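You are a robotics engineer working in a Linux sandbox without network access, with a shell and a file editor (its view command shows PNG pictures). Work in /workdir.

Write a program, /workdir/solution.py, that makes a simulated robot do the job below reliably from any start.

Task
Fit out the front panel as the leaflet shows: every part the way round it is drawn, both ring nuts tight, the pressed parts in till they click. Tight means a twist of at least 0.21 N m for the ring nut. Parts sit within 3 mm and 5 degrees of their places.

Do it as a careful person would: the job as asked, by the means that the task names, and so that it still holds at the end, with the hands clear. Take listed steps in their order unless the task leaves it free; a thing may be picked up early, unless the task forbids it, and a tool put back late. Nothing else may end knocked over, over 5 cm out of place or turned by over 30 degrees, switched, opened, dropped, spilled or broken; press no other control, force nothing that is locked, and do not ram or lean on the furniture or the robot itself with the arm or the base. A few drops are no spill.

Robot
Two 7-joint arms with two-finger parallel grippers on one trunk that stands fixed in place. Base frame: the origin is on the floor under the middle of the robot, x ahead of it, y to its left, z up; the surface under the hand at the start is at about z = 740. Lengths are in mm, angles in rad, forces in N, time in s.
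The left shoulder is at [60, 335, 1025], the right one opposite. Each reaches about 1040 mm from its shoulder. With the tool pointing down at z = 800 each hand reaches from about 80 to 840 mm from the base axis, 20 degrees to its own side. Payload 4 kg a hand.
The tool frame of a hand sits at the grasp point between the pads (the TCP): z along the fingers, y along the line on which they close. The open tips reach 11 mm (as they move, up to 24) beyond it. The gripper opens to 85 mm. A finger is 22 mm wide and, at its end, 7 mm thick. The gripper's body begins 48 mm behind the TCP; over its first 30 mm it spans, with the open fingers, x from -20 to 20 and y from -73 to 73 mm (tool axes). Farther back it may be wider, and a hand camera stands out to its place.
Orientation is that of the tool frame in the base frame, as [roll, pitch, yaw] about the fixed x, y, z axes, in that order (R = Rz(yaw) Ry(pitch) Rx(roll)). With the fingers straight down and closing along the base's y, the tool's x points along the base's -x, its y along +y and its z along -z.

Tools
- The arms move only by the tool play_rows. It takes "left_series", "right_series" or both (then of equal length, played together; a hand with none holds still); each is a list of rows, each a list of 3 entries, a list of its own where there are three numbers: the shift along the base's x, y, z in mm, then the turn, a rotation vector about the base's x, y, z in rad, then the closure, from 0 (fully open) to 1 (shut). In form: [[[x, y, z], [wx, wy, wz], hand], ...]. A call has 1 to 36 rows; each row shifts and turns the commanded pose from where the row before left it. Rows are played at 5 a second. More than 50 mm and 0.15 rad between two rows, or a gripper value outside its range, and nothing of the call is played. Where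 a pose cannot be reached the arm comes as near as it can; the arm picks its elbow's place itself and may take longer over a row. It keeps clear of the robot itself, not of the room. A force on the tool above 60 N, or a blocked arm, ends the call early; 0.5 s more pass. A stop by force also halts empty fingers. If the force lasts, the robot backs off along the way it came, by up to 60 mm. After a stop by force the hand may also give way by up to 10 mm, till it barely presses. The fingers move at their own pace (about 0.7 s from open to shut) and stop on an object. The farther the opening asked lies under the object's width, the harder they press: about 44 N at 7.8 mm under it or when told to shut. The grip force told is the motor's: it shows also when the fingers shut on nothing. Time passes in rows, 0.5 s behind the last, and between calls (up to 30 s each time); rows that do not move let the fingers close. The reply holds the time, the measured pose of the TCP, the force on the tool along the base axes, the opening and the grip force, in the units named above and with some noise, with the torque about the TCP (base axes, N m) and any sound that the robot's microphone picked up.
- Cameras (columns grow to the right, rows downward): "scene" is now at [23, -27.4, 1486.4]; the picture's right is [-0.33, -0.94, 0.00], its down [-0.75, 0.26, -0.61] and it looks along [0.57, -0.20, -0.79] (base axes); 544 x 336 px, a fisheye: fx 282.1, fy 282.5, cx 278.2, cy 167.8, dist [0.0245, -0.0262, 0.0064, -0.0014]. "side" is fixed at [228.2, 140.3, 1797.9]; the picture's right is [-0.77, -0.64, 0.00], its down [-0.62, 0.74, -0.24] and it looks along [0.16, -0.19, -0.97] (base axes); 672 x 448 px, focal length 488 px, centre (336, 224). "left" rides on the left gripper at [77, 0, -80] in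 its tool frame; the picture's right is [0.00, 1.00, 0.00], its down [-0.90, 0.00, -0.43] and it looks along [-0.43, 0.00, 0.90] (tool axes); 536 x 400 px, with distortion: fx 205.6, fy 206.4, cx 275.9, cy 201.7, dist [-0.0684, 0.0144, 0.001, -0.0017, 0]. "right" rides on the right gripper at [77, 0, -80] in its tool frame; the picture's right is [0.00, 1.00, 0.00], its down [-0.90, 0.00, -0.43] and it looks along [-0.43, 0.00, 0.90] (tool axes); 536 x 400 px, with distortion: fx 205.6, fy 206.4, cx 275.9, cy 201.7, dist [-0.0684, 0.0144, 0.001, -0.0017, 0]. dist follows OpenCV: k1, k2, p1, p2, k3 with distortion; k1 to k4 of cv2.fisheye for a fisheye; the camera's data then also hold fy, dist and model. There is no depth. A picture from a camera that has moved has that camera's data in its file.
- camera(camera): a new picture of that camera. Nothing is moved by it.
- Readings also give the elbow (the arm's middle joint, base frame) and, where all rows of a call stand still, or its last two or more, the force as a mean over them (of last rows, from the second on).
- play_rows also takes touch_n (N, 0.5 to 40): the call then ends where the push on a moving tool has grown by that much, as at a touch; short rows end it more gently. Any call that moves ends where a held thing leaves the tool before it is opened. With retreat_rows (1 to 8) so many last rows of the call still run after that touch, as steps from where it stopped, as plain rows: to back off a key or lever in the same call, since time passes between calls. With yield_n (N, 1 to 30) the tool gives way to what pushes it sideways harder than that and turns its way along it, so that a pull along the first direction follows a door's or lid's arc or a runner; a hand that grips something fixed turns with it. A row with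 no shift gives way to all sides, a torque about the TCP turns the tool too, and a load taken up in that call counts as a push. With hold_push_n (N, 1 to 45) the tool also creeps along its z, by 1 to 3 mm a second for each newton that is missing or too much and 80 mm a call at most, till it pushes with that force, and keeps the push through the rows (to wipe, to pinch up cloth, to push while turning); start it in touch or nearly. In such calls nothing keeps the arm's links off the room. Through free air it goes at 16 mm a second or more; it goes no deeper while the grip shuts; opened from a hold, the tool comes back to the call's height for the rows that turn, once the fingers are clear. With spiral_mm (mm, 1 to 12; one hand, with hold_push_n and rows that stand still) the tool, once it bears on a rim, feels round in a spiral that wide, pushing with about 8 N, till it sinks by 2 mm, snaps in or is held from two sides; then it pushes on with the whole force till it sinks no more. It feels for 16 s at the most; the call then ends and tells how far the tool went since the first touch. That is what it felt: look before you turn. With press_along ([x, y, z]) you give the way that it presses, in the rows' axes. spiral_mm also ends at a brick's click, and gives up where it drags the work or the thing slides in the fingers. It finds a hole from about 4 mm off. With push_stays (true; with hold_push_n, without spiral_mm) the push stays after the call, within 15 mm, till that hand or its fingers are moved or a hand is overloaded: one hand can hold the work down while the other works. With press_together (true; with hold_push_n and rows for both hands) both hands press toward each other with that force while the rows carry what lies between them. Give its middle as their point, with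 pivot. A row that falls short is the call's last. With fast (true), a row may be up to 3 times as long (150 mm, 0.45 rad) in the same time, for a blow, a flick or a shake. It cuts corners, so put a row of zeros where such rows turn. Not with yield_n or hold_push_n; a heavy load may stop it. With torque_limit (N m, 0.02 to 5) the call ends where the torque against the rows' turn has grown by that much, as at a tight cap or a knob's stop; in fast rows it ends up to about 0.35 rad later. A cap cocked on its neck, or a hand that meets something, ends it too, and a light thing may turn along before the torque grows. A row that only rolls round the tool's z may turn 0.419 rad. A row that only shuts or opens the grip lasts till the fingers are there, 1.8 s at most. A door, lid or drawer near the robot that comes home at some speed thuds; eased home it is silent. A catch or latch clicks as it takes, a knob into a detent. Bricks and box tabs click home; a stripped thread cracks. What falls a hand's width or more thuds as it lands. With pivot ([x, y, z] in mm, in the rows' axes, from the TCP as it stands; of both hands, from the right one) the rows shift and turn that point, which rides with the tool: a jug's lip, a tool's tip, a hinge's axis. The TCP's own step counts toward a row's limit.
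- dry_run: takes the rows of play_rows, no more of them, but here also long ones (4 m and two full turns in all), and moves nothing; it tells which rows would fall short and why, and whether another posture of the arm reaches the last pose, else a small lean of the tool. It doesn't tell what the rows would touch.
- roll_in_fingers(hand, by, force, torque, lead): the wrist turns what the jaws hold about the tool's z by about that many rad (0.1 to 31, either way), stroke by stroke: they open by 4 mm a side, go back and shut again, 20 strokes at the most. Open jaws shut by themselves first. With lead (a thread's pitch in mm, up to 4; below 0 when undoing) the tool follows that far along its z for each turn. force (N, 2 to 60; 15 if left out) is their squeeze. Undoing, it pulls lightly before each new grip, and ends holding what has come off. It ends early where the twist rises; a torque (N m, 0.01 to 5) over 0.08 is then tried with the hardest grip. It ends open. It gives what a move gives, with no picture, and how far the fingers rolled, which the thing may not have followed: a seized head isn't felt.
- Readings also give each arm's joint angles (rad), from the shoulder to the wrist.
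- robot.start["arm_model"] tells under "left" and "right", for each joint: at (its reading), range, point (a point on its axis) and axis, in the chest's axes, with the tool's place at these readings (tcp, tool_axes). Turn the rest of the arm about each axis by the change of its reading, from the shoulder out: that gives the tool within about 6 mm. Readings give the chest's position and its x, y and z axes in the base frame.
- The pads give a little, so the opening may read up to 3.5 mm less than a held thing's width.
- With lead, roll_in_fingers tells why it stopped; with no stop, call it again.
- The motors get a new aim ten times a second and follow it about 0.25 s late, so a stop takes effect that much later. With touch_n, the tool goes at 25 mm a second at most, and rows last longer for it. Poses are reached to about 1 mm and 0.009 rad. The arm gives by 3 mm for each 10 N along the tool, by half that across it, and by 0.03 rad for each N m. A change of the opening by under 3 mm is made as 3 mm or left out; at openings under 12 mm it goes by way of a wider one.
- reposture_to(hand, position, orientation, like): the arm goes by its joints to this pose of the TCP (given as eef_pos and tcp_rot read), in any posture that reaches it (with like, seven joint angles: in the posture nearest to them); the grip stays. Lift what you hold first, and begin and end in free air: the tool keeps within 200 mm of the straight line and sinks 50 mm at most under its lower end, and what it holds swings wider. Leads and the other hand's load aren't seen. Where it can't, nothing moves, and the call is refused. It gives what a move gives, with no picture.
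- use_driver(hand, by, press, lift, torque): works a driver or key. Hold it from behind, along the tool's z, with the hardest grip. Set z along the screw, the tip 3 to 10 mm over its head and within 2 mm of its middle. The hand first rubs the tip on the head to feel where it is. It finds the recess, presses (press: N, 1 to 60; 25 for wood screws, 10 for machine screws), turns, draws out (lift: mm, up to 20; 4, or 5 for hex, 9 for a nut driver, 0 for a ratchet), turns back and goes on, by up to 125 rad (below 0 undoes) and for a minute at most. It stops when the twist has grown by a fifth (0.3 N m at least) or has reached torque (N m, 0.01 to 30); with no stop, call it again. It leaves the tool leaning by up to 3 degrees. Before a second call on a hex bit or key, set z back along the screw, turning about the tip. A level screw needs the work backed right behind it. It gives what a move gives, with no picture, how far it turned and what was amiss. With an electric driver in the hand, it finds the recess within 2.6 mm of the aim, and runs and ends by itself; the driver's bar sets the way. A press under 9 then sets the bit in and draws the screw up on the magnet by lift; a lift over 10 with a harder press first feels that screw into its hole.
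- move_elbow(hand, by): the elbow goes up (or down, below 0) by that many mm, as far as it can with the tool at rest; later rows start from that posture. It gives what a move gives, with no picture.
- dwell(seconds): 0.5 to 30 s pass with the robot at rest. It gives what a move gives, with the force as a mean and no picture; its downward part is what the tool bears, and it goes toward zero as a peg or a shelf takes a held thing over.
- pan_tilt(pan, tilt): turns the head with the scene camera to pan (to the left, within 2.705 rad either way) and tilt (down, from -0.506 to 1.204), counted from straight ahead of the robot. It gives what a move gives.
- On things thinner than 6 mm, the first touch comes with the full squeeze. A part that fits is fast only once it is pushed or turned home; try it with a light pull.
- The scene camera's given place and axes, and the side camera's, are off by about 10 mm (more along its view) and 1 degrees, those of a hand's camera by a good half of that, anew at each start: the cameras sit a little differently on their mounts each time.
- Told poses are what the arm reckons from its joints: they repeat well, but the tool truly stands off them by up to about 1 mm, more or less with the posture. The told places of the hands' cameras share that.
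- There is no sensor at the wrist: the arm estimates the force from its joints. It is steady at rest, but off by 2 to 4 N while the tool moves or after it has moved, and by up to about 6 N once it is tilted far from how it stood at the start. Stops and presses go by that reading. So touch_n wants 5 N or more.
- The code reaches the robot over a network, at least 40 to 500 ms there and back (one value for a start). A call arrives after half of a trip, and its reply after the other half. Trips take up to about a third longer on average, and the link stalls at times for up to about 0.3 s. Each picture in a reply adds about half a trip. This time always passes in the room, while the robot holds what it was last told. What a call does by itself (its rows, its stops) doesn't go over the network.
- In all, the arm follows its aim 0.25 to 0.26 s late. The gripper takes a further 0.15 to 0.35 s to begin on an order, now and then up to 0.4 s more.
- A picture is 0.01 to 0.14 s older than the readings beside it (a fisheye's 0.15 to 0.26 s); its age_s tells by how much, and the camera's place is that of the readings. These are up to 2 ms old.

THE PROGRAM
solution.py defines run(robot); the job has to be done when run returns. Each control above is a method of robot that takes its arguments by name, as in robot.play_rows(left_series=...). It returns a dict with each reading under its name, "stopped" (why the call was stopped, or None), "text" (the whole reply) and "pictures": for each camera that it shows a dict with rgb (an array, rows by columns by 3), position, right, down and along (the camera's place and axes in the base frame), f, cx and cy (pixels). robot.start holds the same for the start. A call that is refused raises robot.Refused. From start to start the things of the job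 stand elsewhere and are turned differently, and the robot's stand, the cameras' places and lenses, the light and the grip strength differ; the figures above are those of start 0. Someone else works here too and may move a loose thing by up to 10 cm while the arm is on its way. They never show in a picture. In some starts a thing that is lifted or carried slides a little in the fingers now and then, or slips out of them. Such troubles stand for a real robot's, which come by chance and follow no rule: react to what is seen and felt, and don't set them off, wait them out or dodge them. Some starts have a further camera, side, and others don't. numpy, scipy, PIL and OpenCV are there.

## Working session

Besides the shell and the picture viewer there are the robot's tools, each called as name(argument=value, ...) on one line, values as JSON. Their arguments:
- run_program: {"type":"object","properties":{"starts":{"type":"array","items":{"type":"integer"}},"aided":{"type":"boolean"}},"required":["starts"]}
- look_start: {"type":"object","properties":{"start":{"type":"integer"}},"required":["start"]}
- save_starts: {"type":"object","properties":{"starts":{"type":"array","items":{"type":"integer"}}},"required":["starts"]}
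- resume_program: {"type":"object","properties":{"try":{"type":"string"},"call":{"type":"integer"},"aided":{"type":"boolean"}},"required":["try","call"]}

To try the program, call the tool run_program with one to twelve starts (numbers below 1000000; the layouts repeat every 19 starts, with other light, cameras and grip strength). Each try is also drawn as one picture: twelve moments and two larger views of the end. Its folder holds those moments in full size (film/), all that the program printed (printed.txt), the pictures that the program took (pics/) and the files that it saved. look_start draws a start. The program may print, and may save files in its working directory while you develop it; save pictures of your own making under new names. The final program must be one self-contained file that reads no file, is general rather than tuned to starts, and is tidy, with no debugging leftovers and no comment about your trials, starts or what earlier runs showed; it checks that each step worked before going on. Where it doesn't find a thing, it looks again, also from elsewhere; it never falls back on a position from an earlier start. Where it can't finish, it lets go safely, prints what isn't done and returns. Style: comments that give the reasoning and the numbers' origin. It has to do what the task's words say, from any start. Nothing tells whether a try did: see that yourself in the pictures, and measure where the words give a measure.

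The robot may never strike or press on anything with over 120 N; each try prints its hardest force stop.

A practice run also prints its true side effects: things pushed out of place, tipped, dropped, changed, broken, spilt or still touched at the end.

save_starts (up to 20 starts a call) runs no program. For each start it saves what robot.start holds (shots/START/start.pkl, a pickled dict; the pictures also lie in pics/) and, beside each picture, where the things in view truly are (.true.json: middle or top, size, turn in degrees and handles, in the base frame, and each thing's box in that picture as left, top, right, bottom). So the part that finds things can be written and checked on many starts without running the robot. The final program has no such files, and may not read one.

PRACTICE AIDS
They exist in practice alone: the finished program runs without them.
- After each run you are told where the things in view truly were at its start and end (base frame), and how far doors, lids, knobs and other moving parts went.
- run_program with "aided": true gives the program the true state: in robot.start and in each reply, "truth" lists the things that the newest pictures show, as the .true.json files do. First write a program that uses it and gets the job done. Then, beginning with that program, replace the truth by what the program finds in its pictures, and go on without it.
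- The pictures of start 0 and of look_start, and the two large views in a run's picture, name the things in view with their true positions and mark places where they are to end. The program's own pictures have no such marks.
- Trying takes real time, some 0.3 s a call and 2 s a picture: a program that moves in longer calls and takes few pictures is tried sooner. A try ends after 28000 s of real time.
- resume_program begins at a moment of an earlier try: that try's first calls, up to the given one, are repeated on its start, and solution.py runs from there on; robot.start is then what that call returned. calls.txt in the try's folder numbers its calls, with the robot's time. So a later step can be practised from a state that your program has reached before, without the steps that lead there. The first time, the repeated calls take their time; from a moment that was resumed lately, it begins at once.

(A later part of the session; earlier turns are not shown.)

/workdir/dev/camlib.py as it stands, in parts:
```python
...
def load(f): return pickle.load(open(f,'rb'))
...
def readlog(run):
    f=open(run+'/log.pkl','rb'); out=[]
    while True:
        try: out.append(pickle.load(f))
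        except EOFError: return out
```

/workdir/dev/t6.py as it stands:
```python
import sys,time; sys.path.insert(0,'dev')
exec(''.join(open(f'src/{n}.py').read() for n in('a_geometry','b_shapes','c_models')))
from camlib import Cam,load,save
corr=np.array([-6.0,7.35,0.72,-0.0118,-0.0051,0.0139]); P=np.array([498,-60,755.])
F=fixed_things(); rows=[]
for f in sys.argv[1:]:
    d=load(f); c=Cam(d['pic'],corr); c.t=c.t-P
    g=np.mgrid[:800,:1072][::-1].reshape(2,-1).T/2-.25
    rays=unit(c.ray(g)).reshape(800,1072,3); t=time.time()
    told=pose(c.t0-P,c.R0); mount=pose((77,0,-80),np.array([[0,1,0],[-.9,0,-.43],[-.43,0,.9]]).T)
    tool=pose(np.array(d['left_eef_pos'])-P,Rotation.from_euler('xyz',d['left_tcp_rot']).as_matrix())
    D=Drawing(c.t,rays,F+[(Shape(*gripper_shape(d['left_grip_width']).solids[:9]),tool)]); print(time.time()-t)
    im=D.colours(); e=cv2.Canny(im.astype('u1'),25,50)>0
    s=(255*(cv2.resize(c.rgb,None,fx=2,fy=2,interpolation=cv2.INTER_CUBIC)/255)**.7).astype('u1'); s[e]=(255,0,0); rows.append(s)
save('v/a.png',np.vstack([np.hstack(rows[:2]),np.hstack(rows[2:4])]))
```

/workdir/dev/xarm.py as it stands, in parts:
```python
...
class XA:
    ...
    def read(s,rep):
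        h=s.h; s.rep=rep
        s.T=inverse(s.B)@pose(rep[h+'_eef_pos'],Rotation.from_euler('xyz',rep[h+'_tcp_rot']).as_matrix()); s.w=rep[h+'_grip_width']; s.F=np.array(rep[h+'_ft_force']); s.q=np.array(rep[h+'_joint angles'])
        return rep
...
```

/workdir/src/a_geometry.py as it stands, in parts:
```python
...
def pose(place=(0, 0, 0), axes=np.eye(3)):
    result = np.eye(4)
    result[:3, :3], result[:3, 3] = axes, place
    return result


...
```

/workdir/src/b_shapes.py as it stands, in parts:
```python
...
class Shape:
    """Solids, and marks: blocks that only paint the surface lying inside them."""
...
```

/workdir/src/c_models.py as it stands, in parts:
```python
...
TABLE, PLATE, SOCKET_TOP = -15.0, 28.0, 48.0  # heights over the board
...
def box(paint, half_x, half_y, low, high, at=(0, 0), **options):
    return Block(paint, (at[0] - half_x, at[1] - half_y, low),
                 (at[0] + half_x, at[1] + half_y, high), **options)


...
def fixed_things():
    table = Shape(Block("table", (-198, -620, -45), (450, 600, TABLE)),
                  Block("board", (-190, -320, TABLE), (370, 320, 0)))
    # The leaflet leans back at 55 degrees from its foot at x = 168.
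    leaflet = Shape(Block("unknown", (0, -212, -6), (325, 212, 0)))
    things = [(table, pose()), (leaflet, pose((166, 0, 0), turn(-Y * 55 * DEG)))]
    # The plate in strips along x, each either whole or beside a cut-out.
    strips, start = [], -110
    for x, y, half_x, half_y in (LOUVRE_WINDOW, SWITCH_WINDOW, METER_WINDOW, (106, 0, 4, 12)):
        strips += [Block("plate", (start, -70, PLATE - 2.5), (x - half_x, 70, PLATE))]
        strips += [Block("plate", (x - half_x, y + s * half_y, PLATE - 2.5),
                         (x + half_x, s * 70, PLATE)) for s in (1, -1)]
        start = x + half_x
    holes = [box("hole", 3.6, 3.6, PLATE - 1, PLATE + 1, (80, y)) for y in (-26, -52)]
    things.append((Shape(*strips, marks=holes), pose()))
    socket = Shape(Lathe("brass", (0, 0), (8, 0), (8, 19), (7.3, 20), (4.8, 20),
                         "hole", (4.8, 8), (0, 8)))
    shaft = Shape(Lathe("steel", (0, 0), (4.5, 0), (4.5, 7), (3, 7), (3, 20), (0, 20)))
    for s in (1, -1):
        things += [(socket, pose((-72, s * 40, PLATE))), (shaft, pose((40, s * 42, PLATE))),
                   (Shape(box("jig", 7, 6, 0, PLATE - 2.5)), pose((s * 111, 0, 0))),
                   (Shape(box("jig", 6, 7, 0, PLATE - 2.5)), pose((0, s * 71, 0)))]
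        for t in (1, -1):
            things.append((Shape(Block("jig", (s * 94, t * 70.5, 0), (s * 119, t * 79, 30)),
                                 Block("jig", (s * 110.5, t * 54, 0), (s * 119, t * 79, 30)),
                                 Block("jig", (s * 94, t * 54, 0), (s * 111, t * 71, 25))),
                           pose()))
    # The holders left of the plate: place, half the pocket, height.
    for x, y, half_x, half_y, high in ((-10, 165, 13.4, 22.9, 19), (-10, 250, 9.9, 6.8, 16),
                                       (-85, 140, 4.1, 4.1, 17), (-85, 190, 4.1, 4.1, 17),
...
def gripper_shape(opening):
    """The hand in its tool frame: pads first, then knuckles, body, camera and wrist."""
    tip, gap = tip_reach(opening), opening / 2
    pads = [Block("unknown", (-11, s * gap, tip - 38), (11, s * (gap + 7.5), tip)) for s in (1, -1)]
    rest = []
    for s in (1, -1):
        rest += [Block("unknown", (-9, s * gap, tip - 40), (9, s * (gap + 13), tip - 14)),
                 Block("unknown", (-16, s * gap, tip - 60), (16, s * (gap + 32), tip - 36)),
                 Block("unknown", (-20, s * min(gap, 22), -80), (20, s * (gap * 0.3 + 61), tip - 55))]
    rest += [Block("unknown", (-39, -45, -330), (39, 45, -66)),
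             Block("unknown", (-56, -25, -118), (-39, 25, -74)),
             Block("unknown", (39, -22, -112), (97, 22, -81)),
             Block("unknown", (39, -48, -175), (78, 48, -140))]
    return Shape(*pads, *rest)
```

```bash
cd /workdir; python - <<'E'
import sys; sys.path.insert(0,'dev')
from camlib import *
st=load('shots/0/start.pkl'); print({k:v for k,v in st['pictures']['left'].items() if k!='rgb'}); print({k:v for k,v in st['pictures']['scene'].items() if k!='rgb'})
L=readlog('runs/010_start0')
print({str(r.get('stopped')) for n,k,r in L},{str(r.get('heard')) for n,k,r in L})
for s in range(0,19,3):
    st=load(f'shots/{s}/start.pkl'); print(s,st['chest position'],st['chest axes'][0],st['head pan, tilt'],st['left_eef_pos'],st['right_eef_pos'],st['left_tcp_rot'])
import glob
for r in sorted(glob.glob('runs/*/log.pkl')):
    for n,k,rep in readlog(r[:-8]):
        if n in('reposture_to','roll_in_fingers','pan_tilt'): print(r,n,{a:b for a,b in k.items() if a not in('position','orientation','like')},rep['stopped'],[l for l in rep['text'].split('\n') if not l.startswith(('left_','right_','chest','head'))])
E
cut -c1-200 runs/010_start0/printed.txt | grep -v "stops so far" | sed -n 1,200p
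```

```text
{'position': array([ 442.2,  156.9, 1115.6]), 'right': array([-0.0014,  1.    , -0.002 ]), 'down': array([0.9025, 0.0022, 0.4306]), 'along': array([ 0.4306, -0.0012, -0.9025]), 'f': 205.6, 'cx': 275.9, 'cy': 201.7, 'fy': 206.4, 'dist': array([-0.0684,  0.0144,  0.001 , -0.0017,  0.    ]), 'model': 'radial', 'age_s': 0.042}
{'position': array([  23. ,  -27.4, 1486.4]), 'right': array([-0.3275, -0.9449,  0.    ]), 'down': array([-0.7511,  0.2603, -0.6067]), 'along': array([ 0.5732, -0.1987, -0.7949]), 'f': 282.1, 'cx': 278.2, 'cy': 167.8, 'fy': 282.5, 'dist': array([ 0.0245, -0.0262,  0.0064, -0.0014]), 'model': 'fisheye', 'age_s': 0.165}
{"stopped in row 14 (left hand): the force on the tool changed by as much as was asked; the commanded pose now lies on the row's line, as far along as the tool got", "stopped in row 8 (left hand): the force on the tool changed by as much as was asked; the commanded pose now lies on the row's line, as far along as the tool got", "stopped in row 10 (right hand): the force on the tool changed by as much as was asked; the commanded pose now lies on the row's line, as far along as the tool got", 'stopped in row 1 (left hand): the held thing left the tool; the commanded pose is now the measured one', "stopped in row 9 (left hand): the force on the tool changed by as much as was asked; the commanded pose now lies on the row's line, as far along as the tool got", "stopped in row 5 (left hand): the force on the tool changed by as much as was asked; the commanded pose now lies on the row's line, as far along as the tool got", 'stopped in row 2 (left hand): the force on the tool passed its limit at 65 N (the readings are from after the stop); the commanded pose is now the measured one', 'None'} {'snap', 'None'}
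0 [-0.1, 0.0, 1024.8] [1.0, 0.0004, 0.0] [-0.333, 0.918] [520.1, 156.9, 1034.9] [438.4, -321.3, 1102.5] [-3.14, 0.0, -3.142]
3 [-0.1, -0.1, 1024.7] [1.0, 0.0, 0.0] [-0.033, 1.077] [458.4, 291.3, 1071.1] [444.1, -117.9, 1100.7] [3.141, 0.0, -3.141]
6 [0.1, 0.1, 1024.8] [1.0, 0.0004, 0.0] [0.229, 0.75] [439.1, 135.2, 1087.7] [440.1, -318.8, 1073.8] [3.141, -0.002, -3.14]
9 [0.1, -0.0, 1024.8] [1.0, 0.0, 0.0] [-0.04, 0.929] [419.5, 188.4, 1090.5] [433.5, -153.8, 1086.0] [-3.142, 0.0, -3.141]
12 [-0.0, 0.1, 1024.6] [1.0, 0.0, 0.0] [0.033, 0.88] [553.3, 396.5, 1012.0] [453.6, -73.7, 1079.8] [-3.142, -0.001, -3.141]
15 [0.1, 0.1, 1025.0] [1.0, 0.0004, 0.0] [0.082, 1.115] [433.7, 153.2, 1113.9] [484.7, -245.8, 1033.2] [3.142, 0.0, 3.142]
18 [-0.0, -0.1, 1024.9] [1.0, 0.0, 0.0] [-0.058, 1.201] [542.2, 36.0, 1066.0] [507.8, -493.3, 1049.8] [-3.142, 0.0, -3.142]
runs/005_start0/log.pkl pan_tilt {'pan': 0, 'tilt': 1.0} None ['t: 296.9', 'hardest press of base, trunk or arm so far: 64 N', 'stops so far: 3']
runs/005_start0/log.pkl pan_tilt {'pan': -0.8, 'tilt': 0.8} None ['t: 299.1', 'hardest press of base, trunk or arm so far: 64 N', 'stops so far: 3']
runs/005_start0/log.pkl pan_tilt {'pan': 0.8, 'tilt': 0.8} None ['t: 301.7', 'hardest press of base, trunk or arm so far: 64 N', 'stops so far: 3']
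runs/005_start0/log.pkl reposture_to {'hand': 'right'} None ['t: 308.3', 'hardest press of base, trunk or arm so far: 64 N', 'stops so far: 3']
runs/007_start0/log.pkl roll_in_fingers {'hand': 'right', 'by': 6.28, 'force': 15, 'torque': 0.3, 'lead': 1.0} None ['t: 113.0', 'fingers rolled: 6.283', 'strokes: 3']
runs/007_start0/log.pkl roll_in_fingers {'hand': 'right', 'by': 6.28, 'force': 15, 'torque': 0.3, 'lead': 1.0} None ['t: 146.1', 'fingers rolled: 6.283', 'strokes: 4']
runs/008_start0/log.pkl roll_in_fingers {'hand': 'right', 'by': 31, 'force': 15, 'torque': 0.3, 'lead': 1.5} None ['t: 184.9', 'fingers rolled: 17.977', 'strokes: 6']
runs/008_start0/log.pkl roll_in_fingers {'hand': 'right', 'by': 3, 'force': 15, 'torque': 0.3, 'lead': 1.5} the twist at the wrist rose to the torque asked for ['t: 207.8', 'fingers rolled: 0.89', 'strokes: 3', 'stopped: the twist at the wrist rose to the torque asked for']
runs/008_start0/log.pkl reposture_to {'hand': 'right'} None ['t: 221.8']
runs/008_start0/log.pkl roll_in_fingers {'hand': 'right', 'by': 31, 'force': 15, 'torque': 0.3, 'lead': 1.5} None ['t: 328.9', 'fingers rolled: 17.977', 'strokes: 6']
runs/008_start0/log.pkl roll_in_fingers {'hand': 'right', 'by': 3, 'force': 15, 'torque': 0.4, 'lead': 1.5} the twist at the wrist rose to the torque asked for ['t: 351.3', 'fingers rolled: 1.065', 'strokes: 3', 'stopped: the twist at the wrist rose to the torque asked for']
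runs/008_start0/log.pkl roll_in_fingers {'hand': 'right', 'by': 3, 'force': 15, 'torque': 0.5, 'lead': 1.5} the twist at the wrist rose to the torque asked for ['t: 363.9', 'fingers rolled: 0.017', 'strokes: 2', 'stopped: the twist at the wrist rose to the torque asked for']
runs/008_start0/log.pkl roll_in_fingers {'hand': 'right', 'by': 3, 'force': 15, 'torque': 0.7, 'lead': 1.5} the twist at the wrist rose to the torque asked for ['t: 390.6', 'fingers rolled: 2.147', 'strokes: 4', 'stopped: the twist at the wrist rose to the torque asked for']
runs/008_start0/log.pkl roll_in_fingers {'hand': 'right', 'by': 3, 'force': 15, 'torque': 1.0, 'lead': 1.5} None ['t: 409.9', 'fingers rolled: 3.002', 'strokes: 3']
runs/008_start0/log.pkl reposture_to {'hand': 'right'} None ['t: 423.8']
   TRUTH vent louvre [ 76. 159.  10.] yaw -73.0 tilt 0 [ 0. 20.]
shut t 570.2 p [ 72.6 160.1  70.7] lag [0.1 0.2 0.2] [-0.    0.   -0.11] w 0.0 gf 35.0 F [-0.4  2.6 -1.2] M [-0.53 -0.07  0.28] q [-0.1   1.56 -1.88  1.37  1.64  1.87  3.06] stopped None
   TRUTH vent louvre [ 76. 159.  10.] yaw -73.0 tilt 0 [ 0. 20.]
exact 3 [ -1.6   -5.   -36.68] [-0.19 -0.45 -8.89]
over t 580.6 p [-8.4  5.  96.2] lag [0. 0. 0.] [0. 0. 0.] w 0.0 gf 35.0 F [0.  0.2 0.7] M [-0.04 -0.1   0.17] q [ 0.26  1.54 -1.94  1.25  1.66  1.93  3.06] stopped None
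      | left hand out of reach, approached as far as the arm can: row 1 (row 1: joint 7 at its end (1 is at the shoulder); short by 18.0 mm and 0.07 rad)
down-> 49.5 t 582.7 p [-8.8  5.  86.2] lag [-0.4  0.   0. ] [-0.03 -0.18 -0.  ] w 0.0 gf 35.2 F [-0.1  0.7 -0.6] M [-0.11  0.13  0.09] q [ 0.23  1.47 -1.77  1.26  1.53  1.8   3.06] stopped None
   TRUTH vent louvre [ 76. 159.  10.] yaw -73.0 tilt 0 [ 0. 20.]
spiral t 604.0 p [-6.4  8.3 24.1] lag [  2.4   3.3 -62.1] [-0.29  0.01 -0.8 ] w 0.0 gf 35.2 F [-2.6 -0.5  8.2] M [-0.1   0.21  0.18] q [ 0.2   1.53 -1.67  1.31  1.55  1.67  3.06] stopped None
      | the left tool went since the first touch: [3.6, 2.6, 0.0]
   TRUTH vent louvre [ 76. 159.  10.] yaw -73.0 tilt 0 [ 0. 20.]
touch top-> 62.5 t 626.6 p [-9.7 -0.9 57.1] lag [ 0.   -1.2   0.83] [-0.06 -0.22  0.34] w 42.2 gf 0.0 F [ 0.7  1.  -0.8] M [-0.06  0.02  0.19] q [ 0.22  1.38 -1.53  1.28  1.38  1.59  0.07] stopped Non
   press 10 [-10.4  -0.8  50. ] False
   press 15 [-10.3  -0.8  49.9] False
   press 20 [-8.9 -1.8 49.3] False
   press 25 [-8.7 -1.7 49. ] False
   press 30 [-8.6 -1.8 48.8] False
   press 35 [-9.  -1.6 48.6] False
   press 45 [-9.8 -2.  44.3] False
STOP t 640.3 p [-9.6 -0.8 47.2] lag [  0.2   1.2 -57.1] [0.46 1.1  0.06] w 38.8 gf 0.0 F [-0.9 -0.1 -2.5] M [-0.25  0.04  0.09] q [ 0.22  1.38 -1.49  1.27  1.36  1.56  0.09] stopped stopped in row 1 (
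      | stopped in row 1 (left hand): the held thing left the tool; the commanded pose is now the measured one
   TRUTH vent louvre [ 76. 159.  10.] yaw -73.0 tilt 0 [ 0. 20.]
shut t 656.2 p [ 28.7 288.2  25. ] lag [ 0.65 -0.17 -1.04] [ 0.17 -0.04 -0.05] w 20.7 gf 43.8 F [ 1.4  0.3 -0.1] M [-0.08  0.04  0.1 ] q [-0.55  1.7  -1.62  1.05  0.84  1.74  1.74] stopped None
   TRUTH rocker switch [ 17. 275. 108.] yaw -132.0 tilt 85 [ 99. 117.]
STOP t 667.0 p [ 42.1 185.4  44.5] lag [ 3.46 -2.06  8.32] [ 0.19 -0.65  0.13] w 21.1 gf 43.5 F [-1.   1.2  3.4] M [-0.17  0.    0.16] q [ 0.17  1.18 -1.1   1.67  1.55  1.61  0.57] stopped stopped in 
      | stopped in row 2 (left hand): the force on the tool passed its limit at 65 N (the readings are from after the stop); the commanded pose is now the measured one
stand 33.2 t 669.9 p [ 41.3 185.1  44.6] lag [-0.2 -0.5  5. ] [ 0.07 -0.18  0.11] w 21.1 gf 44.1 F [-0.7 -0.3  1.9] M [-0.13  0.03  0.1 ] q [ 0.17  1.18 -1.09  1.68  1.55  1.6   0.56] stopped stopped 
      | stopped in row 5 (left hand): the force on the tool changed by as much as was asked; the commanded pose now lies on the row's line, as far along as the tool got
   TRUTH rocker switch [ 53. 198.  33.] yaw -133.0 tilt 2 [19. 47.]
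   TRUTH rocker switch [ 53. 198.  33.] yaw -133.0 tilt 2 [19. 47.]
shut t 687.1 p [ 52.9 196.9  43.5] lag [-0.6 -1.1  0.3] [-0.58  0.05 -0.17] w 20.7 gf 43.5 F [-2.4  2.7 27.3] M [0.23 0.32 0.11] q [-0.23  1.25 -1.35  1.51  1.24  1.38  1.11] stopped None
   TRUTH rocker switch [ 52. 197.  94.] yaw -133.0 tilt 0 [ 81. 107.]
exact 2 [ 0.2   0.   -0.05] [-0.17  0.21  0.18]
over t 698.5 p [39.8  0.  70.5] lag [-0.6   0.5   0.24] [ 0.06  0.02 -0.09] w 20.7 gf 43.3 F [-0.3 -0.3 -0.3] M [ 0.17 -0.03  0.21] q [ 0.26  1.23 -1.21  1.09  1.1   1.44  0.32] stopped None
down-> 53.5 t 701.7 p [40.7  0.  53.3] lag [0.3  0.5  0.04] [0.12 0.02 0.02] w 20.7 gf 44.4 F [ 0.6  1.3 -0.2] M [-0.25 -0.04  0.24] q [ 0.26  1.25 -1.2   1.1   1.11  1.41  0.31] stopped None
   TRUTH rocker switch [40. -1. 43.] yaw -90.0 tilt 0 [29. 56.]
   TRUTH rocker switch [40.  0. 29.] yaw -89.0 tilt 0 [15. 42.]
touch top-> 60.4 t 717.9 p [40.  -0.4 62.5] lag [-1.   -0.1   8.35] [0.16 0.12 0.1 ] w 11.2 gf 0.1 F [0.7 2.  0.4] M [-0.24  0.07  0.15] q [ 0.24  1.31 -1.37  1.09  1.25  1.51  1.85] stopped stopped i
      | stopped in row 9 (left hand): the force on the tool changed by as much as was asked; the commanded pose now lies on the row's line, as far along as the tool got
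   press 10 [40.7 -0.4 62.1] False
   press 15 [40.7 -0.2 61.9] False
   press 20 [40.3 -0.3 60.6] True
   TRUTH rocker switch [40.  0. 27.] yaw -90.0 tilt 0 [14. 41.]
   TRUTH current meter [-153.  205.   13.] yaw 104.0 tilt 0 [ 0. 27.]
shut t 740.0 p [-153.1  205.3   43.9] lag [ 0.6   0.9  -1.18] [-0.11 -0.04  0.02] w 28.9 gf 43.6 F [1.1 1.1 0.2] M [-0.18  0.14  0.03] q [-0.24  1.4  -1.68  2.16  1.36  1.55  2.54] stopped None
   TRUTH current meter [-154.  204.   89.] yaw 104.0 tilt 0 [ 76. 103.]
exact 3 [-0.4  -0.3   0.02] [ 0.4  -0.09  0.01]
over t 754.9 p [80.4 22.3 74. ] lag [ 0.2   0.6  -1.38] [-0.29  0.02 -0.06] w 28.9 gf 43.3 F [ 0.5  0.5 -2. ] M [-0.05  0.09  0.09] q [ 0.22  1.28 -1.29  0.99  1.17  1.5   0.42] stopped None
down-> 53.0 t 758.6 p [80.6 22.  56.5] lag [0.4  0.3  2.12] [-0.17  0.02 -0.06] w 28.9 gf 44.2 F [0.8 1.1 1.3] M [-0.18  0.23  0.29] q [ 0.22  1.3  -1.27  1.    1.17  1.47  0.41] stopped stopped in ro
      | stopped in row 14 (left hand): the force on the tool changed by as much as was asked; the commanded pose now lies on the row's line, as far along as the tool got
   TRUTH current meter [80. 22. 26.] yaw -90.0 tilt 1 [12. 40.]
   TRUTH current meter [80. 22. 26.] yaw -90.0 tilt 0 [12. 39.]
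touch top-> 60.0 t 774.9 p [80.  21.7 63.1] lag [-0.9  -0.5   7.93] [-0.18 -0.06 -0.01] w 0.0 gf 35.2 F [1.1 0.7 1.3] M [0.04 0.11 0.09] q [ 0.21  1.35 -1.41  0.99  1.29  1.56  1.97] stopped stopped i
      | stopped in row 8 (left hand): the force on the tool changed by as much as was asked; the commanded pose now lies on the row's line, as far along as the tool got
   press 10 [80.1 21.4 62.9] False
   press 15 [80.1 21.4 62.8] False
   press 20 [80.1 21.4 62.7] False
   press 25 [80.  21.5 62. ] True
   TRUTH current meter [80. 22. 25.] yaw -90.0 tilt 0 [11. 38.]
   TRUTH white scale ring [  85. -145.    4.] yaw -90.0 tilt 0 [0. 8.]
shut t 801.0 p [  84.4 -145.    25. ] lag [-0.4  -0.2   0.33] [-0.04 -0.11  0.02] w 32.0 gf 43.4 F [-0.6  1.4 -1.3] M [-0.1  -0.05 -0.13] q [-0.25  1.07 -0.94  1.48  0.93  1.08  2.23] stopped None
   TRUTH white scale ring [  86. -145.   79.] yaw -90.0 tilt 0 [75. 83.]
exact 3 [0.5  0.   0.27] [0.03 0.11 0.09]
over t 812.6 p [39.5 42.  74.5] lag [-0.4  -0.3   0.53] [ 0.08 -0.06 -0.1 ] w 32.0 gf 43.3 F [-0.5 -0.2  0.2] M [ 0.03 -0.13 -0.05] q [ 0.13  1.04 -0.96  1.31  0.85  1.22  2.  ] stopped None
down-> 52.8 t 816.4 p [39.8 42.3 54.2] lag [-0.1  -0.    2.23] [ 0.08 -0.06 -0.1 ] w 32.0 gf 43.6 F [-1.2 -0.3  3.3] M [ 0.09 -0.14  0.04] q [ 0.14  1.06 -0.94  1.33  0.87  1.18  1.99] stopped None
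   TRUTH white scale ring [40. 42. 33.] yaw -90.0 tilt 0 [29. 37.]
   TRUTH white scale ring [40. 42. 33.] yaw -90.0 tilt 0 [29. 37.]
touch top-> 60.4 t 832.0 p [39.8 41.4 84.8] lag [ 0.3 -0.4  1.2] [0. 0. 0.] w 15.6 gf 0.1 F [-0.5  1.   0. ] M [-0.16 -0.05  0.  ] q [ 0.06  1.47 -1.77  1.3   1.52  1.79  3.06] stopped None
   press 10 [39.3 41.7 63.5] False
   press 15 [39.9 42.2 60.5] False
   press 20 [39.9 42.2 60.4] False
   press 25 [39.9 42.2 60.3] False
   press 30 [39.9 41.9 59.4] True
   TRUTH white scale ring [41. 42. 32.] yaw -90.0 tilt 0 [28. 36.]
   TRUTH pointer knob [-41. 107.   8.] yaw -61.0 tilt 0 [ 0. 17.]
shut t 856.0 p [-41.3 106.6  28.9] lag [-0.4   0.3   0.06] [0.08 0.3  0.13] w 20.4 gf 43.2 F [-1.5  2.1 -0.9] M [-0.16 -0.2  -0.07] q [ 0.18  1.45 -1.57  1.43  1.44  1.59  2.04] stopped None
   TRUTH pointer knob [-41. 107.  83.] yaw -61.0 tilt 0 [75. 92.]
exact 3 [0.3  0.4  0.09] [ 0.09 -0.23 -0.21]
over t 867.3 p [39.7 41.6 78.2] lag [-0.8   0.4  -0.34] [-0.05  0.4   0.03] w 20.4 gf 43.7 F [ 0.7  1.5 -2. ] M [-0.11  0.07 -0.13] q [ 0.04  1.36 -1.58  1.29  1.37  1.63  1.8 ] stopped None
down-> 64.3 t 870.0 p [39.9 42.1 66.2] lag [-0.6   0.9   1.66] [0.02 0.4  0.03] w 20.4 gf 43.9 F [-0.4  0.5  2.8] M [-0.05 -0.04 -0.15] q [ 0.04  1.39 -1.58  1.31  1.4   1.63  1.79] stopped None
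   TRUTH pointer knob [41. 42. 46.] yaw -90.0 tilt 0 [37. 54.]
   TRUTH pointer knob [41. 42. 46.] yaw -90.0 tilt 0 [37. 54.]
touch top-> 77.0 t 884.6 p [40.7 42.1 77.6] lag [-0.1   0.1   5.77] [0.46 0.12 0.53] w 0.0 gf 33.7 F [0.  0.5 0.2] M [-0.14  0.05 -0.11] q [ 0.04  1.37 -1.58  1.29  1.38  1.64  1.8 ] stopped stopped i
      | stopped in row 10 (right hand): the force on the tool changed by as much as was asked; the commanded pose now lies on the row's line, as far along as the tool got
   press 10 [40.6 42.2 77.3] False
   press 15 [40.6 42.2 77.2] False
   press 20 [40.4 42.1 76.2] True
   TRUTH pointer knob [41. 42. 45.] yaw -90.0 tilt 0 [36. 53.]
```

```bash
cd /workdir; python - <<'E'
s=open('src/c_models.py').read()
s=s.replace('(-198, -620, -45)','(-192, -620, -45)').replace('(-190, -320, TABLE)','(-180, -320, TABLE)').replace('PLATE - 2.5), (x - half_x','PLATE - 1.5), (x - half_x').replace('s * half_y, PLATE - 2.5)','s * half_y, PLATE - 1.5)')
s=s.replace('''(Shape(box("jig", 7, 6, 0, PLATE - 2.5)), pose((s * 111, 0, 0))),
                   (Shape(box("jig", 6, 7, 0, PLATE - 2.5)), pose((0, s * 71, 0)))]''','''(Shape(box("jig", 4, 6, 0, 30)), pose((s * 114.5, 0, 0))),
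                   (Shape(box("jig", 6, 4, 0, 30)), pose((0, s * 74.5, 0)))]''')
s=s.replace('(39, 45, -66)','(39, 45, -63)')
open('src/c_models.py','w').write(s)
E
ls runs/004_start0/cal_*.pkl | wc -l; OMP_NUM_THREADS=1 python dev/t6.py runs/004_start0/cal_03.pkl runs/004_start0/cal_10.pkl runs/005_start0/cap_0.pkl runs/005_start0/louvre_0.pkl
```

```text
22
0.6371591091156006
0.7266356945037842
0.4876101016998291
0.6384525299072266
```

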